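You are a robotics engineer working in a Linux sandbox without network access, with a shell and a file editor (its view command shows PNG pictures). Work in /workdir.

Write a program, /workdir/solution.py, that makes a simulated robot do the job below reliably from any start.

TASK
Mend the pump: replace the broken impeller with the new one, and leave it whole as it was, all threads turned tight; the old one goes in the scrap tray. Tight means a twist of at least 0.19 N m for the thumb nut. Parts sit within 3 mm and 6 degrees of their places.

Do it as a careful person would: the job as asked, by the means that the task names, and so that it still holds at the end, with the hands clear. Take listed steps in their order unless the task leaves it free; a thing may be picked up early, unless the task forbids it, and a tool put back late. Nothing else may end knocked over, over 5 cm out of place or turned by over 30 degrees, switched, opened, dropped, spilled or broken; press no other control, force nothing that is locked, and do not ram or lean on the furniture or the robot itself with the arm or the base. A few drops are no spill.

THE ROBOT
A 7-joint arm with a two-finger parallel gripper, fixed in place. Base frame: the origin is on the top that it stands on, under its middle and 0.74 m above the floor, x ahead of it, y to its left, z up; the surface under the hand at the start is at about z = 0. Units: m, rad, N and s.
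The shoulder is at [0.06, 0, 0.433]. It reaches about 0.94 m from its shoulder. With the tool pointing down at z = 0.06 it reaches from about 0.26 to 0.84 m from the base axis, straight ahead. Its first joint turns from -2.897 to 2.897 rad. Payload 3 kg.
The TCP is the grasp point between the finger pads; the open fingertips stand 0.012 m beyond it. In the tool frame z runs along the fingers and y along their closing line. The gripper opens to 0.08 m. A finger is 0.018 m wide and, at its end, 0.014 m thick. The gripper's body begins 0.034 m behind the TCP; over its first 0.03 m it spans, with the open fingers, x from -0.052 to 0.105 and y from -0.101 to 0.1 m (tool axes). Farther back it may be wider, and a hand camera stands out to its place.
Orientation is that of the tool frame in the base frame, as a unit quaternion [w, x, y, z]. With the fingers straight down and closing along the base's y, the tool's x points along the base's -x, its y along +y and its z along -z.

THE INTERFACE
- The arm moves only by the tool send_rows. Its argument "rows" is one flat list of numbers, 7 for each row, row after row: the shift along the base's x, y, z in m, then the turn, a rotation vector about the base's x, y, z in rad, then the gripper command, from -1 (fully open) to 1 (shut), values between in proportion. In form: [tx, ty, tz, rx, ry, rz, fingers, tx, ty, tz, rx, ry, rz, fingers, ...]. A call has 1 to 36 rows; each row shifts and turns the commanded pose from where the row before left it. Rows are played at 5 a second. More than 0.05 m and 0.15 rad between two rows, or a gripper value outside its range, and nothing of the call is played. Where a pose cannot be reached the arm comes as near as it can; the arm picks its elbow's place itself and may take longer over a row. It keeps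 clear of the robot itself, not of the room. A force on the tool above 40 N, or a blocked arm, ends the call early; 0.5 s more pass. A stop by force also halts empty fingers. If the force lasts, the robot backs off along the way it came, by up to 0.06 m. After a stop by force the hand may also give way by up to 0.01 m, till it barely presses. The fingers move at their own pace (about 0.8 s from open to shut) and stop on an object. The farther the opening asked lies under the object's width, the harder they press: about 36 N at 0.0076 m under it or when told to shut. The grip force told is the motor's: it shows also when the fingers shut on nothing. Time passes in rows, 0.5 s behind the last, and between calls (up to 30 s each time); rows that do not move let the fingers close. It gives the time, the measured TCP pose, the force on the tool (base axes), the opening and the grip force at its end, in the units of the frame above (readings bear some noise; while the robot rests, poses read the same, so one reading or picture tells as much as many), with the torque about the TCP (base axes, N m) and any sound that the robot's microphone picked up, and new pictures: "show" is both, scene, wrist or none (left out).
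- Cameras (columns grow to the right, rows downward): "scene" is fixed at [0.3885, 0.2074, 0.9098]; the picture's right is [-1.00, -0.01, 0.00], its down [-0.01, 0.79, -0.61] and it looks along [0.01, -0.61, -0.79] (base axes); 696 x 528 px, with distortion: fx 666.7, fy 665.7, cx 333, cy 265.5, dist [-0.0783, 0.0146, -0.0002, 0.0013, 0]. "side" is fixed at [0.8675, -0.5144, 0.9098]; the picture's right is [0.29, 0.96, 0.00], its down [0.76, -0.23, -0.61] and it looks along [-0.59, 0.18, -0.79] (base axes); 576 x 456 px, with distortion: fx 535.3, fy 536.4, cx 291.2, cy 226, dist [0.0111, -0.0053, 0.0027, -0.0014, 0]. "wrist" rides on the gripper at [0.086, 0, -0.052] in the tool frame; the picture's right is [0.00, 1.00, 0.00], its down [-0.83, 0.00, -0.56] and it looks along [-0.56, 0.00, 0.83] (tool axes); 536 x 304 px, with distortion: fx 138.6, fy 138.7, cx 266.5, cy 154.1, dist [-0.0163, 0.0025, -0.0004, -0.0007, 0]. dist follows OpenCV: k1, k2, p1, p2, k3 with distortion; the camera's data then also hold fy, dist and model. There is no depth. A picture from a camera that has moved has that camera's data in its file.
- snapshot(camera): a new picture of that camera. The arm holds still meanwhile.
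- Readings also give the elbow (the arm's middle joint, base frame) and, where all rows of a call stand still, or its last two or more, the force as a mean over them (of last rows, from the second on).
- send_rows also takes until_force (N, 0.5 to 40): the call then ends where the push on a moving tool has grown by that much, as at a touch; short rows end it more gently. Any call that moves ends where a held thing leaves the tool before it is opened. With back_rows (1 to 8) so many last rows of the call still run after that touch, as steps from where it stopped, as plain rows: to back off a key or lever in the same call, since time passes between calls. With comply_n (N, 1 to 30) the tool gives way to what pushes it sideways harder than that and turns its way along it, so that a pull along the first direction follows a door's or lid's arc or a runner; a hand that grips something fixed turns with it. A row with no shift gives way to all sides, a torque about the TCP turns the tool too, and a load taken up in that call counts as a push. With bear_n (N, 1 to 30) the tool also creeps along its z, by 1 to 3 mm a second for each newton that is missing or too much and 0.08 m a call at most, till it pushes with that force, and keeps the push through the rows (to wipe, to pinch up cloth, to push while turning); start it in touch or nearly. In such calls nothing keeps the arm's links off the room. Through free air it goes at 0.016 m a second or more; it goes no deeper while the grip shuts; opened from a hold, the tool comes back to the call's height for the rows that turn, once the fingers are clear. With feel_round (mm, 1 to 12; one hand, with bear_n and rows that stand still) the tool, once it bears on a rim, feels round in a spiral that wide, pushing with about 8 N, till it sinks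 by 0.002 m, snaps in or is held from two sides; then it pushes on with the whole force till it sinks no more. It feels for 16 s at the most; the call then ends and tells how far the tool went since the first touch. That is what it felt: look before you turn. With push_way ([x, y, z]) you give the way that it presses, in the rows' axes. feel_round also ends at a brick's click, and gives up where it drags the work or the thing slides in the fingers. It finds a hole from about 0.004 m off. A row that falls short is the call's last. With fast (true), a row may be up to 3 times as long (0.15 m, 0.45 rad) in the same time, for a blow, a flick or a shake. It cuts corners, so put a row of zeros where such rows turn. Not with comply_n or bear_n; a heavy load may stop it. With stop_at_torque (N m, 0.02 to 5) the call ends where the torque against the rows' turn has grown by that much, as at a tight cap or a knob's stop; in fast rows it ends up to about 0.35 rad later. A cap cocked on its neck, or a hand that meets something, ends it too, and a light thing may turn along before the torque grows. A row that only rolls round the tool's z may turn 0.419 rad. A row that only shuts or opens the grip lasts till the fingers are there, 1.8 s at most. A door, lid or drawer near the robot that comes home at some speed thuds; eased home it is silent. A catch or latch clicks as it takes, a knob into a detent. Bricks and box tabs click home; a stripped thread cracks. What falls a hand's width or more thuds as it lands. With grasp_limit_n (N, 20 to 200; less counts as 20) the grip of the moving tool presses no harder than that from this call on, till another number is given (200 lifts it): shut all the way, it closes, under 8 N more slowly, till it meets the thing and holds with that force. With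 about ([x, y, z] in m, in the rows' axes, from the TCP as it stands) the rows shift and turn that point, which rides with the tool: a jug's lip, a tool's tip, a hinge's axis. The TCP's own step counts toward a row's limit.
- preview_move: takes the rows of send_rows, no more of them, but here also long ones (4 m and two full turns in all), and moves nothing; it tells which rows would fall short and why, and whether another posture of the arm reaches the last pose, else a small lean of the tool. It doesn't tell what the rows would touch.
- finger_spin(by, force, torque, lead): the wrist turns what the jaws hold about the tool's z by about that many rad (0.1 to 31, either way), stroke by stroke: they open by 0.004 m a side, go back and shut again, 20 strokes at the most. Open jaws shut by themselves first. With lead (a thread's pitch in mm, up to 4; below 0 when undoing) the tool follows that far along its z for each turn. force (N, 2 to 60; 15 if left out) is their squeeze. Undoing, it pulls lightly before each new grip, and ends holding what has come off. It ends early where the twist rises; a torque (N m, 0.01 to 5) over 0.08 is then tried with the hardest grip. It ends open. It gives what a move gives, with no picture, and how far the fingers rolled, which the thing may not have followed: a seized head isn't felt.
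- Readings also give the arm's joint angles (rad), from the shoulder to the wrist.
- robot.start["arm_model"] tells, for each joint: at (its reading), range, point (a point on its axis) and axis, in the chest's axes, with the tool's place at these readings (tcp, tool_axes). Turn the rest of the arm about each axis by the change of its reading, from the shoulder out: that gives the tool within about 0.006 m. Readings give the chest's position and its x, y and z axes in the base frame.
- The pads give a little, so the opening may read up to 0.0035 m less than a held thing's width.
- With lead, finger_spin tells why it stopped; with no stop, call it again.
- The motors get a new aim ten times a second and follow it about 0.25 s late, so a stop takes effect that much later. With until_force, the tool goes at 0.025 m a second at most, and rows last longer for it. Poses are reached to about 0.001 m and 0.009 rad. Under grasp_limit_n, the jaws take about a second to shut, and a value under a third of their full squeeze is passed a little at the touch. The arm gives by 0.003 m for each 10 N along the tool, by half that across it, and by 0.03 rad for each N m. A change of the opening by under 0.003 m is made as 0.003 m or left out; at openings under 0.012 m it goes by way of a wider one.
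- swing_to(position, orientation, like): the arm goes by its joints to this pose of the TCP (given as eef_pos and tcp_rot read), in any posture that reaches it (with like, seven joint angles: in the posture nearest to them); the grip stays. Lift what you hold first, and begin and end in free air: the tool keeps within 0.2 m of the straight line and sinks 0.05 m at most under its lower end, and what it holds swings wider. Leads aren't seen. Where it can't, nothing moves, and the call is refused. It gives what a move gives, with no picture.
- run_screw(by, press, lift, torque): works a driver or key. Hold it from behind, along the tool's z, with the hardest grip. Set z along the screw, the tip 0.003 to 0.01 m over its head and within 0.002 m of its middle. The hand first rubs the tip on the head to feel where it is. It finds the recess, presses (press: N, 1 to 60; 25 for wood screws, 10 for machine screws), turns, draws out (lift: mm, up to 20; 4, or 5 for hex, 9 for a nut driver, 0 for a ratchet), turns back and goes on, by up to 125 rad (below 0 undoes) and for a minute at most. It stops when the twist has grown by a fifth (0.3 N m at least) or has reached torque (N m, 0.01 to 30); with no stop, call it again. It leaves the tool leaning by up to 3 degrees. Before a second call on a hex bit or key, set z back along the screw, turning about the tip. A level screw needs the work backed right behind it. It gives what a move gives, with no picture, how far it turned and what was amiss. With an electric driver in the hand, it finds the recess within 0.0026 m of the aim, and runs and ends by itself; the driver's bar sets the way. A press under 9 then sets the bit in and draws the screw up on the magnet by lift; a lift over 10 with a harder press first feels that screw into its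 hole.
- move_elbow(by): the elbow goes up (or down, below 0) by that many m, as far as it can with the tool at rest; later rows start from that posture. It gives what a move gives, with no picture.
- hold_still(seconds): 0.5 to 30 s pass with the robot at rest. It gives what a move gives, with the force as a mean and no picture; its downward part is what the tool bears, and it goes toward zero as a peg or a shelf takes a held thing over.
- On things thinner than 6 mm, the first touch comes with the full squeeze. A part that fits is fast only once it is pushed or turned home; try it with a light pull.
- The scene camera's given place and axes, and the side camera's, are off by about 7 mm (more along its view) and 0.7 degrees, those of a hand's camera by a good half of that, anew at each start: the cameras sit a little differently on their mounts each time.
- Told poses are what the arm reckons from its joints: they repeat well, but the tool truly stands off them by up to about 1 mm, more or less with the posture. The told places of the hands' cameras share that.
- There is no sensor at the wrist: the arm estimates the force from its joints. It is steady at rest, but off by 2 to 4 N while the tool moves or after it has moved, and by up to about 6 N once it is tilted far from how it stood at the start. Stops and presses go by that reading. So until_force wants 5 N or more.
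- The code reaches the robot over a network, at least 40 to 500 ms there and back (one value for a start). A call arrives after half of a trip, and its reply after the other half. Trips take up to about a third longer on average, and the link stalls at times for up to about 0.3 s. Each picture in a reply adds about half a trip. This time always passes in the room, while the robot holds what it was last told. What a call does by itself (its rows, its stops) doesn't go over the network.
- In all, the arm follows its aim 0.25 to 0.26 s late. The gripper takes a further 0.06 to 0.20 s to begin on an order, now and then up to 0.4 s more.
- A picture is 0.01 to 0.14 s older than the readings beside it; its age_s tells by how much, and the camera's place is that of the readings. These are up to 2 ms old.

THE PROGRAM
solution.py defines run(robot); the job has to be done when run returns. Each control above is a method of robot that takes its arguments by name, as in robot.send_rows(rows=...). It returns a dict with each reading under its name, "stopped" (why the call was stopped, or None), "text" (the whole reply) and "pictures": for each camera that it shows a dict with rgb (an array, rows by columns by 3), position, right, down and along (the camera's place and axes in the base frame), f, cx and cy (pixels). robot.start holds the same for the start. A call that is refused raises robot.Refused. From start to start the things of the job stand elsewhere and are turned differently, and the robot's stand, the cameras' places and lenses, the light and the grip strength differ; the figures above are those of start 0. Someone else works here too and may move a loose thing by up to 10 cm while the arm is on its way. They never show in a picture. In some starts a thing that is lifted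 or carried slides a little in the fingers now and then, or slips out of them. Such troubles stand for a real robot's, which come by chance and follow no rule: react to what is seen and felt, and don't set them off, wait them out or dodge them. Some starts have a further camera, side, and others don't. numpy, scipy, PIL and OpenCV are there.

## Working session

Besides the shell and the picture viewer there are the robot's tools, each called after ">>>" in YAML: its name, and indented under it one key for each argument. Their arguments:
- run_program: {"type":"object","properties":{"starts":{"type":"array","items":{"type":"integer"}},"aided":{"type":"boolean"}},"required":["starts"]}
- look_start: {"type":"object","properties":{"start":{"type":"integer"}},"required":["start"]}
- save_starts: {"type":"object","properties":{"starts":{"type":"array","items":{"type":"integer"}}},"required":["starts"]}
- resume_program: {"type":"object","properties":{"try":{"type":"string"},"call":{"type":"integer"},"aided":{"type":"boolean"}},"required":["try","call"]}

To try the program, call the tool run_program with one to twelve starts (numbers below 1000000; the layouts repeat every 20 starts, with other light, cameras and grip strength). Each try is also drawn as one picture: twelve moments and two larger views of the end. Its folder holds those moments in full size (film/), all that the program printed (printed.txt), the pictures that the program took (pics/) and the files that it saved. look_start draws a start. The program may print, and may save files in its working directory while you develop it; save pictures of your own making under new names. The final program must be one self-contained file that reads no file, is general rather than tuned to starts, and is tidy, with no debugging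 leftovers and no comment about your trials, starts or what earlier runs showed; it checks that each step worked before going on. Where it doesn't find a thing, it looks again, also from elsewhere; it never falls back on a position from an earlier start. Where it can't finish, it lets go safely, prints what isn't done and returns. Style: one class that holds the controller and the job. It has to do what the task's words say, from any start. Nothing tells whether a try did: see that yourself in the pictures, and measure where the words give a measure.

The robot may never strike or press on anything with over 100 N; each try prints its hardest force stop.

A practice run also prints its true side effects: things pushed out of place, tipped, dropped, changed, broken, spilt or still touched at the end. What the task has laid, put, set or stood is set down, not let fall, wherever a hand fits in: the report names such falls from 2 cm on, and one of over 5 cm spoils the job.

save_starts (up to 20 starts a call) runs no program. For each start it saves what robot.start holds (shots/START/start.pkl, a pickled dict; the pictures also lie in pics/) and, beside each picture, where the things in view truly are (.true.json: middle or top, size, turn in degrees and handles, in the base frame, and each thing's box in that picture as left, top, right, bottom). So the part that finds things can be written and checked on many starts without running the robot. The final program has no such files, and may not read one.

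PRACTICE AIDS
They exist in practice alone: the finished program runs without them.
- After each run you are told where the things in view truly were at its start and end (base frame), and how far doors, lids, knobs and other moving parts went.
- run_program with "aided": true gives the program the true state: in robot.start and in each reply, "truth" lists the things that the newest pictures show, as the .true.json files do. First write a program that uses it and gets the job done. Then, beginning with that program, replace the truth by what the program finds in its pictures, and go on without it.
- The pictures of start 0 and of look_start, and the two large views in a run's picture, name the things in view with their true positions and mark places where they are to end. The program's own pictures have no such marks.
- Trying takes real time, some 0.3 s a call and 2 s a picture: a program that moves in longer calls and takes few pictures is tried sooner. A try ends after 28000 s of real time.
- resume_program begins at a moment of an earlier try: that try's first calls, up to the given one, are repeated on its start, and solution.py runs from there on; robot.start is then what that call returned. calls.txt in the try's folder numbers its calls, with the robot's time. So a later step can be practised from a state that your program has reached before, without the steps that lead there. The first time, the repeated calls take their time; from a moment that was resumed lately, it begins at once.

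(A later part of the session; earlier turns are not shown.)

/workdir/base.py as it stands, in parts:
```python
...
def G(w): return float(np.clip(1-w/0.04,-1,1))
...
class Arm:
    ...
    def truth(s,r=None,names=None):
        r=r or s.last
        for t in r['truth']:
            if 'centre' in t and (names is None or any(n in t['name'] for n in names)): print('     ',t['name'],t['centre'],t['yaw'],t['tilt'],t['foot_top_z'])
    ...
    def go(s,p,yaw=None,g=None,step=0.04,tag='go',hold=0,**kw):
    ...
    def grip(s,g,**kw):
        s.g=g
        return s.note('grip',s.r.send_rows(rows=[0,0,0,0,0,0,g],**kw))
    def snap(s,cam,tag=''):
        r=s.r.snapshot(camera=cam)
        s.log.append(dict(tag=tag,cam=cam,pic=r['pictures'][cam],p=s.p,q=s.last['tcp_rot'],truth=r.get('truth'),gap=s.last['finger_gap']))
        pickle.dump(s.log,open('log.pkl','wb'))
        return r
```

>>> resume_program:
  try: "runs/004_start14"
  call: 18
  aided: true

```text
start 14: the program ran to its end; ended at 409 s after 31 calls; force stops 0; side effects: none; picture: runs/006_start14/film.png
truly, at the start (base frame, m): new impeller middle [0.296, -0.018, 0.013], turned 46.0 degrees; pump housing middle [0.45, -0.146, 0.09], turned 180.0 degrees; thumb nut middle [0.504, -0.16, 0.091], turned 180.0 degrees; thumb nut middle [0.396, -0.16, 0.091], turned 180.0 degrees; scrap top [0.255, -0.196, 0.004], turned 134.0 degrees; leaflet middle [0.394, -0.487, 0.133], turned 163.0 degrees; scrap tray middle [0.255, -0.196, 0.013], turned 134.0 degrees
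truly, at the end (base frame, m): new impeller middle [0.296, -0.018, 0.013], turned 46.0 degrees; pump housing middle [0.45, -0.146, 0.09], turned 180.0 degrees; thumb nut middle [0.6, -0.02, 0.025], turned -1.0 degrees; thumb nut middle [0.521, 0.019, 0.025], turned -2.0 degrees; scrap top [0.255, -0.196, 0.004], turned 134.0 degrees; scrap tray middle [0.255, -0.196, 0.013], turned 134.0 degrees; leaflet middle [0.394, -0.487, 0.133], turned 163.0 degrees
, -0.13] gap=0.0398 gf=0.0 
go t=214.2 p=[0.3962, -0.1599, 0.1136] yaw=179.8 z=[ 0.002 -0.002] F=[0.2, 0.6, -0.9] T=[0.04, -0.1, 0.22] gap=0.0398 gf=0.1 
32.04947018623352
spin t=282.2 p=[0.3958, -0.1598, 0.1163] yaw=40.1 z=[0.001 0.003] F=[-0.8, -0.7, 0.2] T=[0.14, -0.06, 0.08] gap=0.0394 gf=0.0 mean force: [-0.8, -0.68, 0.19]|fingers rolled: -16.406|strokes: 6
130.5479621887207
      thumb nut [0.6, -0.02, 0.025] -1.0 0 [0.0, 0.05]
      thumb nut [0.396, -0.16, 0.094] 40.0 0 [0.069, 0.119]
spin t=344.9 p=[0.3953, -0.16, 0.1181] yaw=30.4 z=[-0.004 -0.007] F=[0.3, -1.0, -1.5] T=[0.2, 0.15, 0.09] gap=0.0392 gf=0.1 mean force: [0.24, -0.98, -1.44]|fingers rolled: -12.392|strokes: 5
211.97141408920288
      thumb nut [0.6, -0.02, 0.025] -1.0 0 [0.0, 0.05]
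      thumb nut [0.396, -0.16, 0.096] 29.0 0 [0.071, 0.121]
spin t=390.6 p=[0.3959, -0.1595, 0.1255] yaw=31.1 z=[-0.001 -0.017] F=[-0.7, 0.0, -3.3] T=[-0.17, 0.05, -0.07] gap=0.0253 gf=16.3 fingers rolled: -9.425|strokes: 4|stopped: it has come off its thread and is still held
265.4746437072754
      thumb nut [0.6, -0.02, 0.025] -1.0 0 [0.0, 0.05]
      thumb nut [0.396, -0.16, 0.102] -151.0 0 [0.077, 0.127]
go t=392.2 p=[0.3959, -0.1592, 0.1557] yaw=31.2 z=[0.002 0.001] F=[2.2, -2.5, -2.0] T=[0.14, 0.17, -0.05] gap=0.0249 gf=40.9 
go t=398.5 p=[0.396, -0.1593, 0.1692] yaw=-180.0 z=[ 0.004 -0.002] F=[0.0, -2.4, -0.6] T=[0.36, -0.05, -0.15] gap=0.0249 gf=41.7 
go t=400.4 p=[0.5198, 0.0203, 0.1704] yaw=-180.0 z=[-0.002  0.004] F=[-0.6, -0.7, -0.7] T=[0.03, -0.01, 0.09] gap=0.0249 gf=41.5 
go t=401.7 p=[0.5199, 0.0196, 0.0594] yaw=180.0 z=[ 0.    -0.006] F=[1.4, -1.2, -0.4] T=[-0.15, -0.01, -0.03] gap=0.0249 gf=41.7 
go t=404.0 p=[0.5203, 0.0194, 0.0484] yaw=-179.9 z=[-0.002  0.002] F=[1.8, -0.6, -1.4] T=[-0.18, 0.2, -0.22] gap=0.0249 gf=41.0 stopped in row 8: the force on the tool changed by as much as was asked; the commanded pose now lies on the row's line, as far along as the tool got
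grip t=405.1 p=[0.5203, 0.0194, 0.0483] yaw=-180.0 z=[-0.002  0.002] F=[2.0, -0.7, -1.5] T=[-0.19, 0.18, -0.22] gap=0.0398 gf=0.0 mean force: [1.94, -0.71, -1.58]
go t=406.5 p=[0.5196, 0.0196, 0.1701] yaw=180.0 z=[0.    0.004] F=[-0.3, -2.5, 0.0] T=[0.21, -0.18, 0.22] gap=0.0398 gf=0.0 
      thumb nut [0.6, -0.02, 0.025] -1.0 0 [0.0, 0.05]
      thumb nut [0.521, 0.019, 0.025] -2.0 0 [0.0, 0.05]
go t=408.5 p=[0.4496, -0.1602, 0.1698] yaw=-179.8 z=[ 0.004 -0.002] F=[1.4, -1.1, -0.3] T=[-0.03, 0.25, -0.16] gap=0.0398 gf=0.0
```

```bash
cd /workdir; head -12 runs/006_start14/printed.txt | cut -c1-260; tail -3 runs/006_start14/calls.txt
```

```text
go t=193.8 p=[0.5032, -0.16, 0.1541] yaw=31.6 z=[0. 0.] F=[1.3, 0.3, -1.5] T=[-0.09, 0.15, -0.03] gap=0.0249 gf=41.2 
go t=200.2 p=[0.5037, -0.1596, 0.1715] yaw=-180.0 z=[-0.002  0.002] F=[-0.1, -1.2, -2.8] T=[-0.18, 0.03, 0.07] gap=0.0249 gf=41.3 
      thumb nut [0.504, -0.16, 0.149] -1.0 0 [0.124, 0.174]
      thumb nut [0.396, -0.16, 0.091] 180.0 0 [0.066, 0.116]
go t=202.5 p=[0.6006, -0.0201, 0.1693] yaw=179.9 z=[-0.    -0.004] F=[1.3, 0.1, -1.2] T=[-0.01, 0.14, -0.03] gap=0.0249 gf=41.1 
go t=203.8 p=[0.5998, -0.0205, 0.0601] yaw=179.9 z=[ 0.004 -0.004] F=[1.5, -2.8, -0.4] T=[0.35, 0.09, 0.09] gap=0.0249 gf=41.4 
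go t=206.6 p=[0.5996, -0.0205, 0.047] yaw=179.9 z=[0.    0.004] F=[0.2, -0.4, -1.4] T=[0.05, -0.07, 0.05] gap=0.0249 gf=41.6 stopped in row 10: the force on the tool changed by as much as was asked; the commanded pose now lies on the row's line, as far along a
grip t=208.1 p=[0.5996, -0.0205, 0.0469] yaw=-179.7 z=[-0.     0.004] F=[0.4, 0.9, -0.9] T=[-0.08, 0.01, 0.02] gap=0.0398 gf=0.2 mean force: [0.34, 0.62, -1.0]
      thumb nut [0.6, -0.02, 0.025] -1.0 0 [0.0, 0.05]
      thumb nut [0.396, -0.16, 0.091] 180.0 0 [0.066, 0.116]
go t=209.8 p=[0.5996, -0.0195, 0.1706] yaw=179.9 z=[0.    0.002] F=[0.2, -0.3, -1.9] T=[0.04, 0.08, -0.05] gap=0.0398 gf=0.1 
go t=211.9 p=[0.3961, -0.1601, 0.1695] yaw=179.9 z=[0.002 0.004] F=[0.2, 0.5, -0.4] T=[-0.04, -0.08, 0.03] gap=0.0398 gf=0.1 
47 406.7 s snapshot
48 408.5 s send_rows
49 408.7 s snapshot
```

```bash
cd /workdir; cat > mont.py <<'EOF'
import pickle,cv2,numpy as np,sys
def mont(ims,cols,out):
    h=max(i.shape[0] for i in ims); w=max(i.shape[1] for i in ims)
    ims=[np.pad(i,((0,h-i.shape[0]),(0,w-i.shape[1]),(0,0))) for i in ims]
    while len(ims)%cols: ims.append(ims[0]*0)
    cv2.imwrite(out,np.vstack([np.hstack(ims[r:r+cols]) for r in range(0,len(ims),cols)])[...,::-1])
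def crop(im,x0,y0,x1,y1,k): return cv2.resize(im[y0:y1,x0:x1],None,fx=k,fy=k,interpolation=cv2.INTER_CUBIC)
def load(run,cam='wrist'): return [l for l in pickle.load(open(f'runs/{run}/log.pkl','rb')) if l['cam']==cam]
EOF
python3 -c "
from mont import *
L=load('006_start14')
mont([crop(l['pic']['rgb'],197,110,337,260,3) for l in L]+[crop(load('003_start14')[1]['pic']['rgb'],197,110,337,260,3)],3,'v/a.png')
"
cat base.py > solution.py; cat >> solution.py <<'EOF'
pi=np.pi
def run(robot):
    a=Arm(robot,G(0.04))
    c=np.array([0.45,-0.16,0])
    Z=lambda z,dx=0,dy=0: c+[dx,dy,z]
    a.go(Z(0.15),pi/2,g=G(0.074)); a.snap('wrist')
    a.go(Z(0.092),pi/2,until_force=8); a.snap('wrist')
    a.grip(1,grasp_limit_n=25); a.snap('wrist')
    a.go(Z(0.10),pi/2,step=0.002); a.truth(names=['housing'])
    a.go(Z(0.16),pi/2,step=0.01); a.truth(a.snap('wrist'),['housing','broken'])
    a.go(Z(0.16,0.2,-0.02),pi)
    a.go(Z(0.05,0.2,-0.02),pi)
    a.go(Z(0.02,0.2,-0.02),pi,until_force=5,step=0.002)
    a.grip(G(0.074)); a.truth(a.snap('wrist'),['housing'])
    a.go(Z(0.16,0.2,-0.02),pi)
    a.go(Z(0.14),pi/2); a.truth(a.snap('wrist'),['housing','broken'])
    a.go(Z(0.11,0,-0.04),pi/2); a.snap('wrist')
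    a.go(Z(0.11,0,-0.08),pi/2); a.snap('wrist')
    a.go(Z(0.11),pi/2); a.snap('wrist')
    a.go(Z(0.11),pi); a.snap('wrist')
EOF
```

```text
(no output)
```

View /workdir/v/a.png

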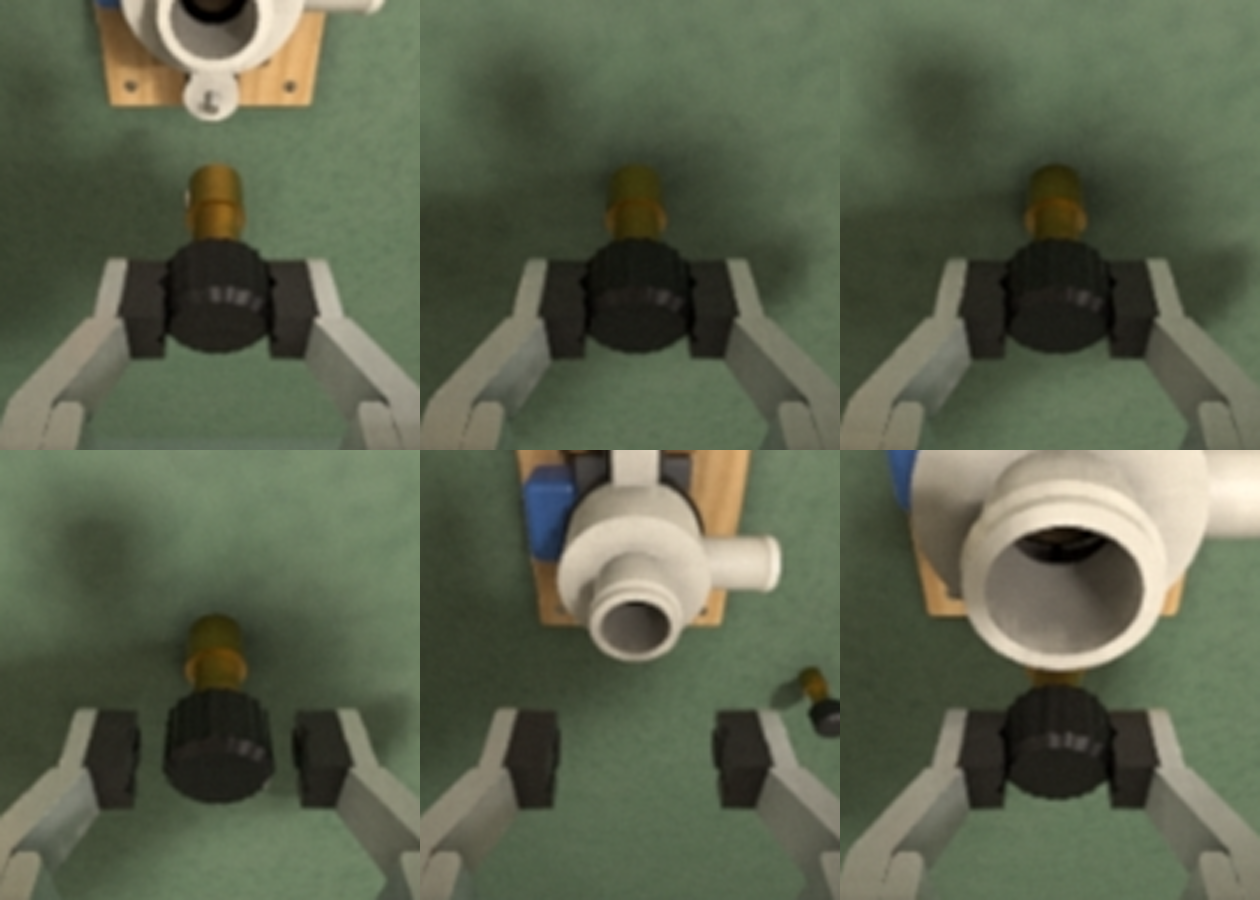

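>>> resume_program:
  try: "runs/006_start14"
  call: 48
  aided: true

```text
start 14: the program ran to its end; ended at 442 s after 25 calls; force stops 0; side effects: none; picture: runs/007_start14/film.png
truly, at the start (base frame, m): new impeller middle [0.296, -0.018, 0.013], turned 46.0 degrees; pump housing middle [0.45, -0.146, 0.09], turned 180.0 degrees; thumb nut middle [0.504, -0.16, 0.091], turned 180.0 degrees; thumb nut middle [0.396, -0.16, 0.091], turned 180.0 degrees; scrap top [0.255, -0.196, 0.004], turned 134.0 degrees; leaflet middle [0.394, -0.487, 0.133], turned 163.0 degrees; scrap tray middle [0.255, -0.196, 0.013], turned 134.0 degrees
truly, at the end (base frame, m): new impeller middle [0.296, -0.018, 0.013], turned 46.0 degrees; pump housing middle [0.636, -0.18, 0.03], turned -90.0 degrees; thumb nut middle [0.6, -0.02, 0.025], turned -1.0 degrees; thumb nut middle [0.521, 0.019, 0.025], turned -2.0 degrees; broken impeller middle [0.45, -0.16, 0.077], turned 180.0 degrees; scrap top [0.255, -0.196, 0.004], turned 134.0 degrees; scrap tray middle [0.255, -0.196, 0.013], turned 134.0 degrees; leaflet middle [0.394, -0.487, 0.133], turned 163.0 degrees
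go t=411.6 p=[0.4502, -0.1595, 0.1495] yaw=89.7 z=[-0.001  0.004] F=[0.2, -1.3, -0.9] T=[0.22, 0.02, -0.02] gap=0.0739 gf=0.0 
go t=414.8 p=[0.4502, -0.1603, 0.0917] yaw=89.9 z=[-0.    -0.003] F=[2.1, -1.2, 2.7] T=[0.06, 0.18, -0.02] gap=0.0739 gf=0.1 
grip t=416.8 p=[0.4502, -0.1601, 0.0919] yaw=90.0 z=[ 0.001 -0.001] F=[2.4, -1.3, 2.8] T=[0.07, 0.16, -0.01] gap=0.0579 gf=25.3 mean force: [2.24, -1.27, 2.71]
go t=418.7 p=[0.4503, -0.16, 0.0997] yaw=90.0 z=[ 0.    -0.003] F=[0.9, -0.8, -1.0] T=[0.13, 0.03, -0.08] gap=0.0579 gf=25.0 
      pump housing [0.45, -0.146, 0.098] -180.0 0 [0.068, 0.128]
go t=420.8 p=[0.4499, -0.1596, 0.1604] yaw=90.0 z=[-0.001  0.007] F=[0.0, 0.2, -2.3] T=[-0.04, -0.07, 0.04] gap=0.0579 gf=25.5 
      pump housing [0.45, -0.146, 0.159] -180.0 1 [0.128, 0.189]
go t=424.1 p=[0.6504, -0.1807, 0.1603] yaw=180.0 z=[0.008 0.006] F=[-0.6, -0.7, -0.4] T=[-0.01, -0.11, 0.04] gap=0.0579 gf=24.9 
go t=425.4 p=[0.6509, -0.1802, 0.0505] yaw=180.0 z=[ 0.    -0.006] F=[1.4, -0.7, -2.0] T=[0.01, 0.08, -0.04] gap=0.0579 gf=25.1 
go t=428.3 p=[0.6492, -0.1797, 0.0322] yaw=180.0 z=[-0.002  0.   ] F=[1.0, -2.2, 0.8] T=[0.27, 0.06, -0.03] gap=0.0579 gf=24.6 stopped in row 11: the force on the tool changed by as much as was asked; the commanded pose now lies on the row's line, as far along as the tool got
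grip t=429.6 p=[0.6492, -0.1797, 0.0322] yaw=180.0 z=[-0.002  0.   ] F=[1.1, -2.3, 0.7] T=[0.24, 0.07, -0.03] gap=0.0739 gf=0.0 mean force: [1.1, -2.26, 0.69]
      pump housing [0.636, -0.18, 0.03] -90.0 0 [0.0, 0.06]
go t=431.4 p=[0.6496, -0.1802, 0.1592] yaw=180.0 z=[-0.002  0.   ] F=[-0.5, -0.4, -1.1] T=[0.1, -0.07, 0.02] gap=0.0739 gf=0.0 
go t=434.4 p=[0.4506, -0.1594, 0.1406] yaw=89.8 z=[-0.001 -0.004] F=[0.9, 0.4, -1.7] T=[-0.13, 0.1, 0.04] gap=0.0739 gf=0.1 
      pump housing [0.636, -0.18, 0.03] -90.0 0 [0.0, 0.06]
      broken impeller [0.45, -0.16, 0.077] 180.0 0 [0.064, 0.089]
go t=435.8 p=[0.4506, -0.2001, 0.1101] yaw=90.0 z=[0.004 0.007] F=[0.9, -3.1, -0.3] T=[0.37, 0.04, 0.13] gap=0.0739 gf=0.0 
go t=436.9 p=[0.4495, -0.2399, 0.1095] yaw=90.2 z=[-0.003 -0.003] F=[0.0, 0.8, -2.2] T=[-0.07, -0.02, -0.04] gap=0.0739 gf=0.0 
go t=438.3 p=[0.4501, -0.1605, 0.1103] yaw=90.0 z=[-0.001 -0.004] F=[1.5, -1.7, 0.4] T=[0.07, 0.08, 0.13] gap=0.0739 gf=0.1 
go t=441.7 p=[0.45, -0.1605, 0.1103] yaw=-179.7 z=[-0.006  0.002] F=[0.1, 0.0, -0.2] T=[0.03, -0.11, 0.03] gap=0.0739 gf=0.0
```

```bash
cd /workdir; python3 -c "
from mont import *
L=load('007_start14')
ims=[crop(L[i]['pic']['rgb'],167,110,367,260,3) for i in (2,3,4,5)]+[crop(L[6]['pic']['rgb'],137,60,397,240,2.3),crop(L[7]['pic']['rgb'],97,0,437,200,1.76)]+[crop(L[i]['pic']['rgb'],167,110,367,260,3) for i in (8,9)]+[crop(L[0]['pic']['rgb'],167,80,367,230,3)]
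mont(ims,3,'v/a.png')
"; tail -2 runs/007_start14/calls.txt
```

```text
72 441.7 s send_rows
73 441.8 s snapshot
```

View /workdir/v/a.png

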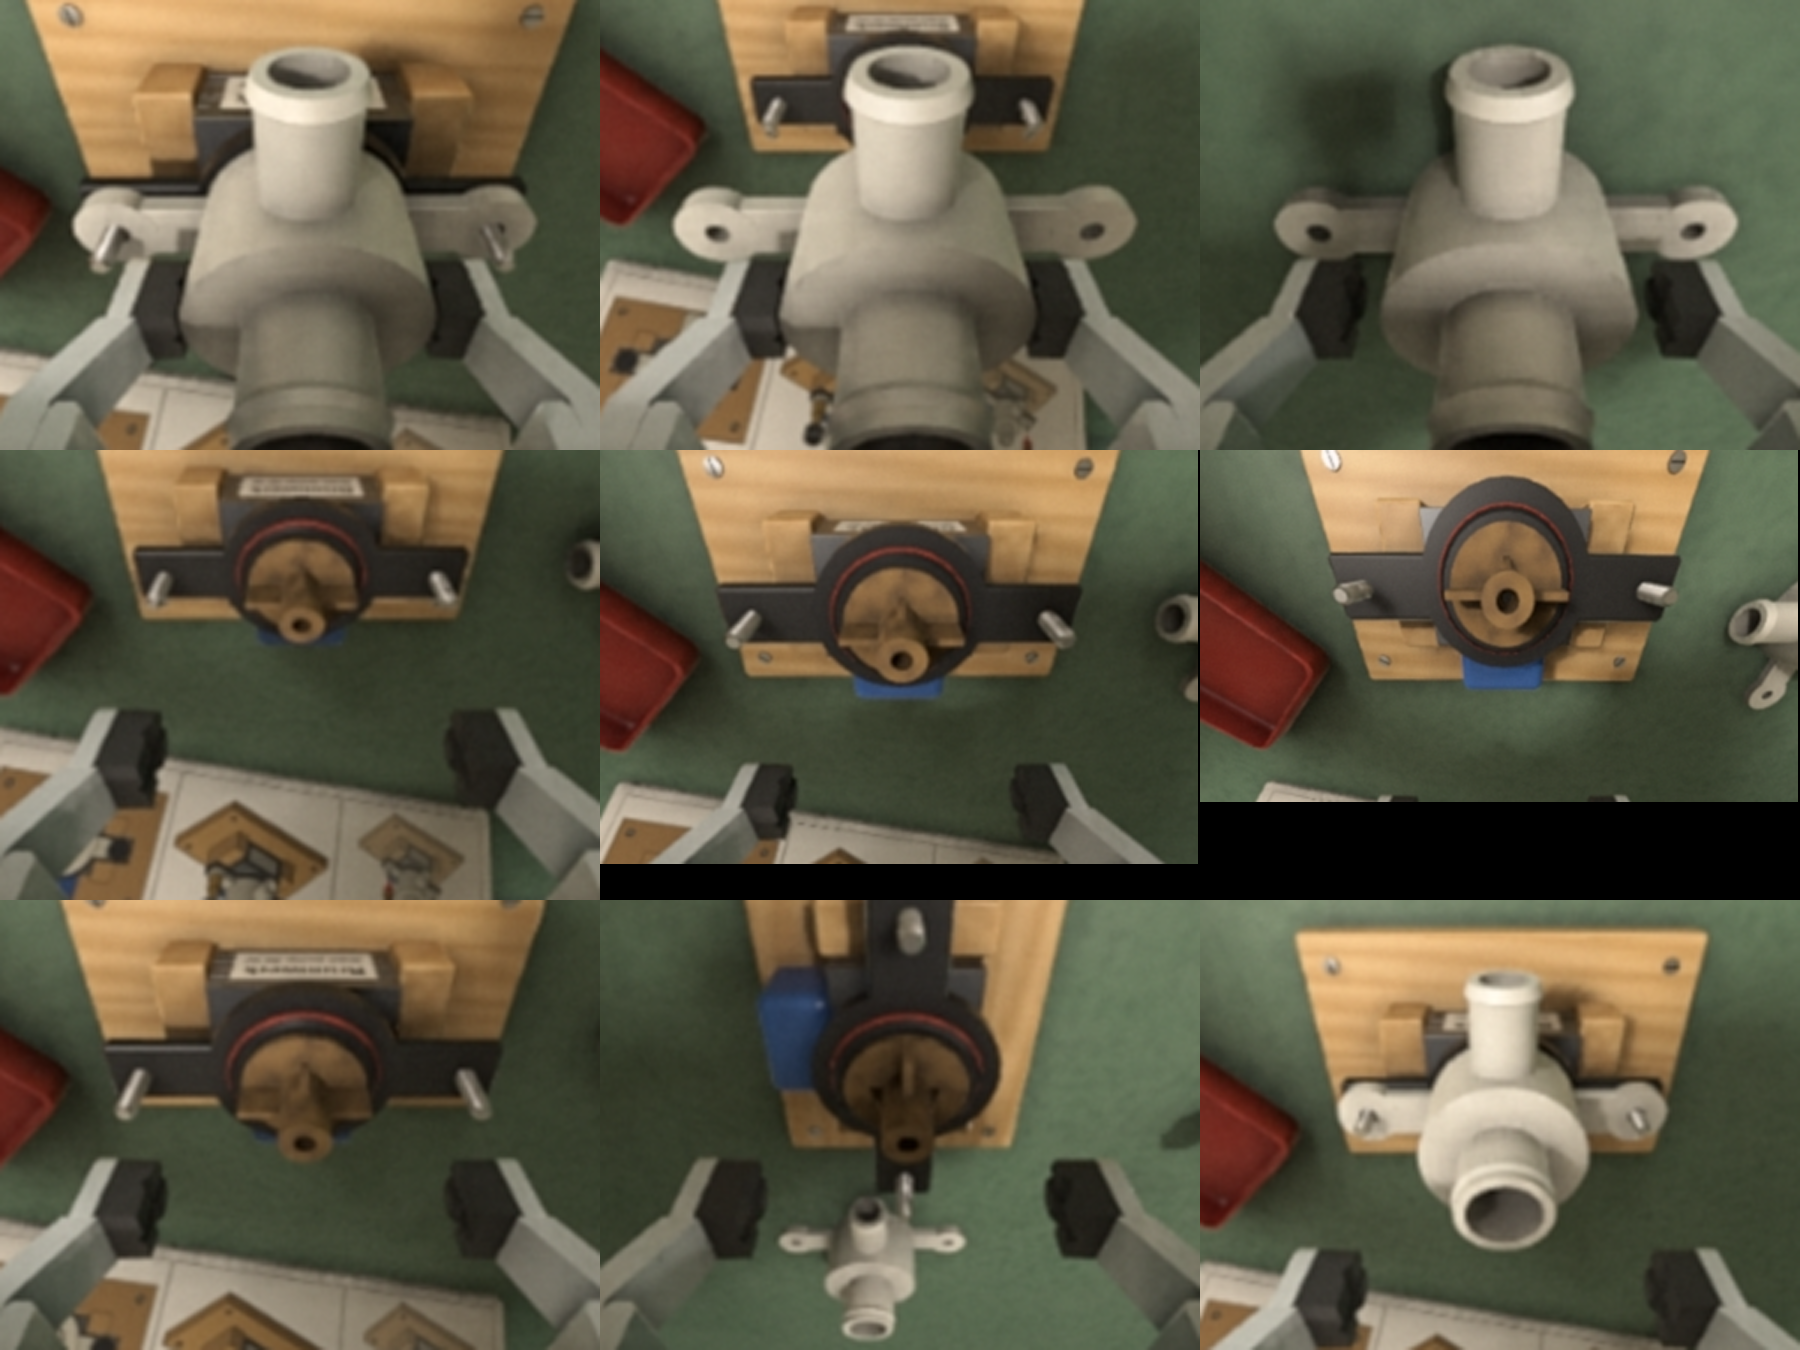

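```bash
cd /workdir
python3 -c "
from mont import *
L=load('002_start14')
def ray(pic,uv):
    K=np.array([[pic['f'],0,pic['cx']],[0,pic['fy'],pic['cy']],[0,0,1]])
    n=cv2.undistortPoints(np.array([[uv]],float),K,np.array(pic['dist']))[0,0]
    d=n[0]*pic['right']+n[1]*pic['down']+pic['along']; return pic['position'],d/np.linalg.norm(d)
def tri(*obs):
    A=np.zeros((3,3));b=np.zeros(3)
    for i,(X,Y) in obs:
        o,d=ray(L[i]['pic'],(X,Y)); M=np.eye(3)-np.outer(d,d); A+=M;b+=M@o
    return np.linalg.solve(A,b).round(4)
B=lambda i,x,y:(i,((x%780+.5)/3-.5+140,(y%690+.5)/3-.5+20))
print('hub',tri(B(4,386,504),B(5,1171,608),B(6,400,1063),B(7,1175,868)))
print('vaneR',tri(B(4,444,449),B(6,496,941),B(7,1298,713)))
print('vaneL',tri(B(4,337,448),B(6,301,941),B(7,1047,720)))
print('vaneRb',tri(B(6,474,1099),B(7,1268,965)))
print('vaneLb',tri(B(6,320,1102),B(7,1079,969)))
print('hubL',tri(B(6,348,1061),B(7,1107,862)),tri(B(6,452,1061),B(7,1246,862)))
A=lambda i,x,y:(i,((x%780+.5)/3-.5+140,(y%690+.5)/3-.5+60))
print('inlet',tri(A(0,385,219),A(1,1168,368),A(2,386,1062),A(3,1168,1060)))
print('board',tri(A(0,285,6),A(1,1015,6),A(3,1369,782)),tri(A(0,485,6),A(1,1316,7),A(2,179,781)))
print('screw',tri(A(0,308,30),A(1,1052,44),A(3,1334,815)),tri(A(0,459,30),A(1,1278,45),A(2,213,812)))
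mont([crop(L[7]['pic']['rgb'],215,15,325,135,7),crop(L[5]['pic']['rgb'],225,165,315,240,9)],2,'v/a.png')
"
```

```text
hub [ 0.3001 -0.0167  0.0201]
vaneR [ 0.2858 -0.0022  0.0118]
vaneL [ 0.2861 -0.0306  0.0115]
vaneRb [ 0.3148 -0.0016  0.0076]
vaneLb [ 0.315  -0.0306  0.0085]
hubL [ 0.2995 -0.0238  0.0204] [ 0.2996 -0.0088  0.0201]
inlet [ 0.4498 -0.1598  0.1183]
board [ 0.3643 -0.2161  0.0171] [ 0.3654 -0.1031  0.0171]
screw [ 0.3764 -0.2036  0.0189] [ 0.3773 -0.1159  0.0176]
```

View /workdir/v/a.png

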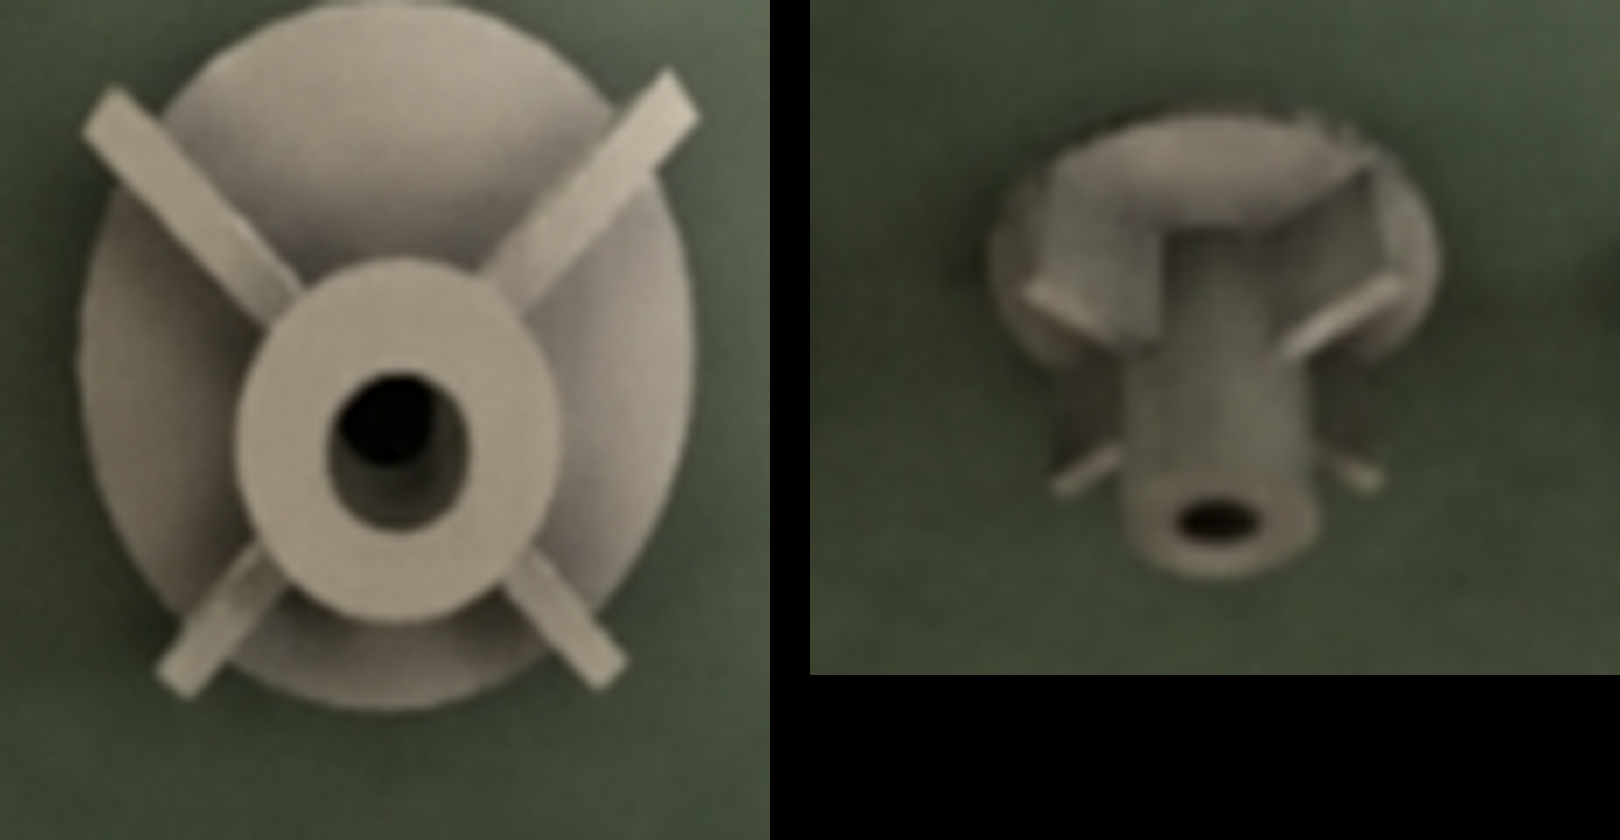

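```bash
cd /workdir; cat base.py > solution.py; cat >> solution.py <<'EOF'
pi=np.pi
def run(robot):
    a=Arm(robot,G(0.074))
    c=np.array([0.45,-0.16,0])
    Z=lambda z,dx=0,dy=0: c+[dx,dy,z]
    a.go(Z(0.11),pi,g=G(0.03))
    a.go(Z(0.08),pi,until_force=6,step=0.002); a.snap('wrist')
    a.go(Z(0.092),pi)
    a.grip(1,grasp_limit_n=200); a.snap('wrist')
    for k in range(8):
        a.go(a.p+[0,0,0.003],pi,step=0.001); a.truth(names=['broken'])
    a.go(Z(0.16),pi,step=0.02); a.truth(a.snap('wrist'),['broken'])
    a.go([0.265,-0.2,0.15],pi-0.7)
    a.go([0.265,-0.2,0.05],pi-0.7)
    a.go([0.265,-0.2,0.02],pi-0.7,until_force=5,step=0.002)
    a.grip(G(0.03)); a.truth(a.snap('wrist'),['broken'])
    a.go([0.29,-0.2,0.13],pi-0.7)
    a.go(Z(0.14),pi/2); a.snap('wrist')
    a.go(Z(0.11,0,-0.04),pi/2); a.snap('wrist')
    a.go(Z(0.11),pi/2); a.snap('wrist')
    a.go(Z(0.11),pi); a.snap('wrist')
    a.go(Z(0.11,0.05),pi); a.snap('wrist')
    a.go([0.36,-0.018,0.12],pi)
    a.go([0.296,-0.018,0.05],pi)
    a.go([0.296,-0.018,0.0285],pi,until_force=6,step=0.003)
    a.grip(1);  a.truth(a.snap('wrist'),['new'])
    a.go([0.296,-0.018,0.05],pi)
    a.go([0.37,-0.03,0.14],pi)
    a.go(Z(0.14),pi+0.8);  a.truth(a.snap('wrist'),['new'])
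    a.go(Z(0.12),pi+0.8);  a.truth(a.snap('wrist'),['new'])
    a.go(Z(0.085),pi+0.8,until_force=5,step=0.002);  a.truth(a.snap('wrist'),['new'])
EOF
```

```text
(no output)
```

>>> resume_program:
  try: "runs/007_start14"
  call: 72
  aided: true

```text
start 14: the program ran to its end; ended at 497 s after 45 calls; force stops 0; side effects: dp impeller is still touched; picture: runs/008_start14/film.png
truly, at the start (base frame, m): new impeller middle [0.296, -0.018, 0.013], turned 46.0 degrees; pump housing middle [0.45, -0.146, 0.09], turned 180.0 degrees; thumb nut middle [0.504, -0.16, 0.091], turned 180.0 degrees; thumb nut middle [0.396, -0.16, 0.091], turned 180.0 degrees; scrap top [0.255, -0.196, 0.004], turned 134.0 degrees; leaflet middle [0.394, -0.487, 0.133], turned 163.0 degrees; scrap tray middle [0.255, -0.196, 0.013], turned 134.0 degrees
truly, at the end (base frame, m): new impeller middle [0.449, -0.16, 0.077], turned 91.0 degrees; pump housing middle [0.636, -0.18, 0.03], turned -90.0 degrees; thumb nut middle [0.6, -0.02, 0.025], turned -1.0 degrees; thumb nut middle [0.521, 0.019, 0.025], turned -2.0 degrees; scrap top [0.255, -0.196, 0.004], turned 134.0 degrees; scrap tray middle [0.255, -0.196, 0.013], turned 134.0 degrees; leaflet middle [0.394, -0.487, 0.133], turned 163.0 degrees
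[-0.005  0.004] F=[0.2, -1.3, -0.2] T=[0.14, 0.02, 0.01] gap=0.0299 gf=0.0 mean force: [0.16, -1.28, -0.2]
      broken impeller [0.266, -0.201, 0.017] 140.0 0 [0.004, 0.029]
go t=471.5 p=[0.2895, -0.2, 0.1305] yaw=140.0 z=[0. 0.] F=[1.6, -2.0, 0.3] T=[0.19, 0.06, -0.18] gap=0.0299 gf=0.1 
go t=473.6 p=[0.4503, -0.1603, 0.14] yaw=89.8 z=[-0.004 -0.001] F=[0.1, -1.0, -2.1] T=[0.17, -0.07, 0.02] gap=0.0299 gf=0.0 
go t=474.9 p=[0.4497, -0.2005, 0.1098] yaw=90.3 z=[-0.003 -0.   ] F=[0.5, -1.2, 0.4] T=[0.02, -0.04, 0.02] gap=0.0299 gf=0.0 
go t=476.3 p=[0.4505, -0.1597, 0.1101] yaw=89.6 z=[ 0.004 -0.001] F=[-0.8, -0.5, 0.1] T=[0.0, -0.14, 0.13] gap=0.0299 gf=0.1 
go t=479.6 p=[0.4505, -0.1595, 0.1103] yaw=-179.8 z=[-0.004 -0.   ] F=[1.2, -2.4, -2.7] T=[0.03, 0.07, 0.1] gap=0.0299 gf=0.0 
go t=481.0 p=[0.5001, -0.1601, 0.1097] yaw=180.0 z=[0.002 0.006] F=[0.6, -2.1, -1.0] T=[0.06, -0.01, 0.12] gap=0.0299 gf=0.0 
go t=482.9 p=[0.3596, -0.0187, 0.1212] yaw=179.8 z=[ 0.008 -0.008] F=[0.8, -2.2, 0.0] T=[0.2, 0.1, -0.07] gap=0.0299 gf=0.0 
go t=484.2 p=[0.2957, -0.0185, 0.0491] yaw=179.9 z=[-0.006  0.002] F=[2.1, -1.4, 0.4] T=[0.11, 0.13, -0.06] gap=0.0299 gf=0.0 
go t=486.3 p=[0.2958, -0.0172, 0.0294] yaw=-179.5 z=[-0.006  0.004] F=[1.3, -1.5, 0.8] T=[0.22, 0.25, 0.01] gap=0.0299 gf=0.0 
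grip t=487.4 p=[0.2961, -0.0171, 0.0294] yaw=-179.7 z=[-0.006  0.004] F=[1.8, -1.7, 1.4] T=[0.23, 0.3, 0.01] gap=0.0139 gf=42.8 mean force: [1.71, -1.61, 1.33]
      new impeller [0.296, -0.017, 0.013] 46.0 0 [0.0, 0.025]
go t=488.5 p=[0.296, -0.0179, 0.0495] yaw=179.9 z=[ 0.006 -0.006] F=[0.6, -1.4, -1.6] T=[0.01, 0.07, 0.07] gap=0.0139 gf=43.1 
go t=489.8 p=[0.3704, -0.0299, 0.1405] yaw=-180.0 z=[-0.006  0.002] F=[-1.0, -2.5, -1.7] T=[0.34, -0.22, -0.07] gap=0.0139 gf=42.9 
go t=491.7 p=[0.4505, -0.16, 0.1395] yaw=-134.1 z=[0.005 0.009] F=[0.6, -1.8, -0.5] T=[0.23, 0.15, 0.05] gap=0.0139 gf=42.6 
      new impeller [0.45, -0.161, 0.123] 91.0 1 [0.11, 0.136]
go t=492.8 p=[0.4492, -0.1604, 0.1199] yaw=-134.2 z=[-0.001 -0.003] F=[1.2, -0.9, 0.1] T=[0.04, 0.0, 0.17] gap=0.0139 gf=43.1 
      new impeller [0.449, -0.161, 0.104] 91.0 0 [0.091, 0.116]
go t=497.0 p=[0.4496, -0.1598, 0.0929] yaw=-134.2 z=[-0.003 -0.003] F=[-1.9, -0.7, 1.6] T=[0.0, -0.17, 0.15] gap=0.0139 gf=43.2 stopped in row 16: the force on the tool changed by as much as was asked; the commanded pose now lies on the row's line, as far along as the tool got
      new impeller [0.449, -0.16, 0.077] 91.0 0 [0.064, 0.089]
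```

```bash
cd /workdir; head -24 runs/008_start14/printed.txt | cut -c1-230; tail -3 runs/008_start14/calls.txt; python3 -c "
from mont import *
L=load('008_start14')
ims=[crop(l['pic']['rgb'],177,100,357,250,2.5) for l in L]
mont(ims,4,'v/a.png')
"
```

```text
go t=443.0 p=[0.4504, -0.1604, 0.1097] yaw=179.8 z=[0.002 0.002] F=[1.0, 0.2, 1.0] T=[0.06, 0.09, -0.01] gap=0.0442 gf=0.0 
go t=446.7 p=[0.4506, -0.1601, 0.0799] yaw=179.8 z=[0.002 0.002] F=[-0.2, -0.3, -2.0] T=[-0.1, -0.04, -0.04] gap=0.0301 gf=0.1 
go t=447.9 p=[0.4496, -0.1601, 0.0926] yaw=-179.7 z=[ 0.004 -0.006] F=[1.0, -0.2, -1.1] T=[-0.09, 0.07, 0.02] gap=0.0301 gf=0.0 
grip t=449.1 p=[0.4497, -0.1602, 0.0924] yaw=-179.7 z=[-0.006 -0.006] F=[1.3, -1.7, -0.7] T=[0.07, 0.07, 0.04] gap=0.0141 gf=43.2 mean force: [1.14, -1.39, -0.79]
go t=450.9 p=[0.4496, -0.1603, 0.0951] yaw=179.8 z=[0.002 0.002] F=[0.0, -2.6, -2.3] T=[0.32, -0.02, -0.09] gap=0.0141 gf=43.6 
      broken impeller [0.45, -0.16, 0.079] 179.0 1 [0.067, 0.092]
go t=452.4 p=[0.4497, -0.1597, 0.0986] yaw=-179.7 z=[0.002 0.002] F=[1.6, 1.3, -1.8] T=[-0.11, 0.15, -0.14] gap=0.0141 gf=43.3 
      broken impeller [0.45, -0.16, 0.083] 180.0 1 [0.07, 0.096]
go t=453.8 p=[0.4499, -0.1598, 0.1015] yaw=179.8 z=[0.004 0.002] F=[0.7, 0.4, 0.4] T=[-0.11, 0.12, -0.13] gap=0.0141 gf=42.7 
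      broken impeller [0.45, -0.16, 0.086] 179.0 1 [0.073, 0.099]
go t=455.3 p=[0.45, -0.16, 0.1045] yaw=179.8 z=[-0.008  0.   ] F=[0.9, -1.0, -2.4] T=[-0.05, 0.09, -0.16] gap=0.0141 gf=42.9 
      broken impeller [0.45, -0.16, 0.089] 179.0 0 [0.076, 0.101]
go t=456.8 p=[0.4501, -0.1599, 0.1078] yaw=-179.7 z=[ 0.004 -0.006] F=[2.9, -1.1, -2.5] T=[-0.01, 0.42, -0.17] gap=0.0141 gf=43.3 
      broken impeller [0.45, -0.16, 0.092] 180.0 1 [0.079, 0.105]
go t=458.3 p=[0.4499, -0.1601, 0.1111] yaw=179.8 z=[0.004 0.002] F=[0.9, -2.8, -1.6] T=[0.23, 0.05, -0.13] gap=0.0141 gf=42.8 
      broken impeller [0.45, -0.16, 0.096] 179.0 1 [0.083, 0.108]
go t=459.8 p=[0.4499, -0.1597, 0.1146] yaw=-179.7 z=[-0.006 -0.   ] F=[1.6, -2.4, -0.4] T=[0.3, 0.28, -0.18] gap=0.0141 gf=42.9 
      broken impeller [0.45, -0.16, 0.099] -180.0 0 [0.086, 0.111]
go t=461.2 p=[0.45, -0.1597, 0.1172] yaw=179.9 z=[0.    0.002] F=[-0.2, -1.0, -0.1] T=[0.13, 0.09, -0.22] gap=0.0141 gf=43.1 
      broken impeller [0.45, -0.16, 0.102] 180.0 0 [0.089, 0.114]
go t=462.5 p=[0.4496, -0.1599, 0.1604] yaw=179.9 z=[0.    0.002] F=[-0.4, -1.7, -1.6] T=[0.2, -0.14, -0.01] gap=0.0141 gf=43.4 
      broken impeller [0.45, -0.16, 0.145] 180.0 0 [0.132, 0.158]
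go t=464.6 p=[0.2642, -0.1994, 0.15] yaw=139.8 z=[-0.003 -0.003] F=[1.9, -1.7, -1.0] T=[0.0, 0.03, 0.1] gap=0.0139 gf=43.2 
go t=465.9 p=[0.2652, -0.2007, 0.0502] yaw=139.9 z=[ 0.008 -0.003] F=[0.7, -1.3, -1.2] T=[-0.06, 0.04, -0.1] gap=0.0139 gf=42.7 
115 493.0 s snapshot
116 497.0 s send_rows
117 497.2 s snapshot
```

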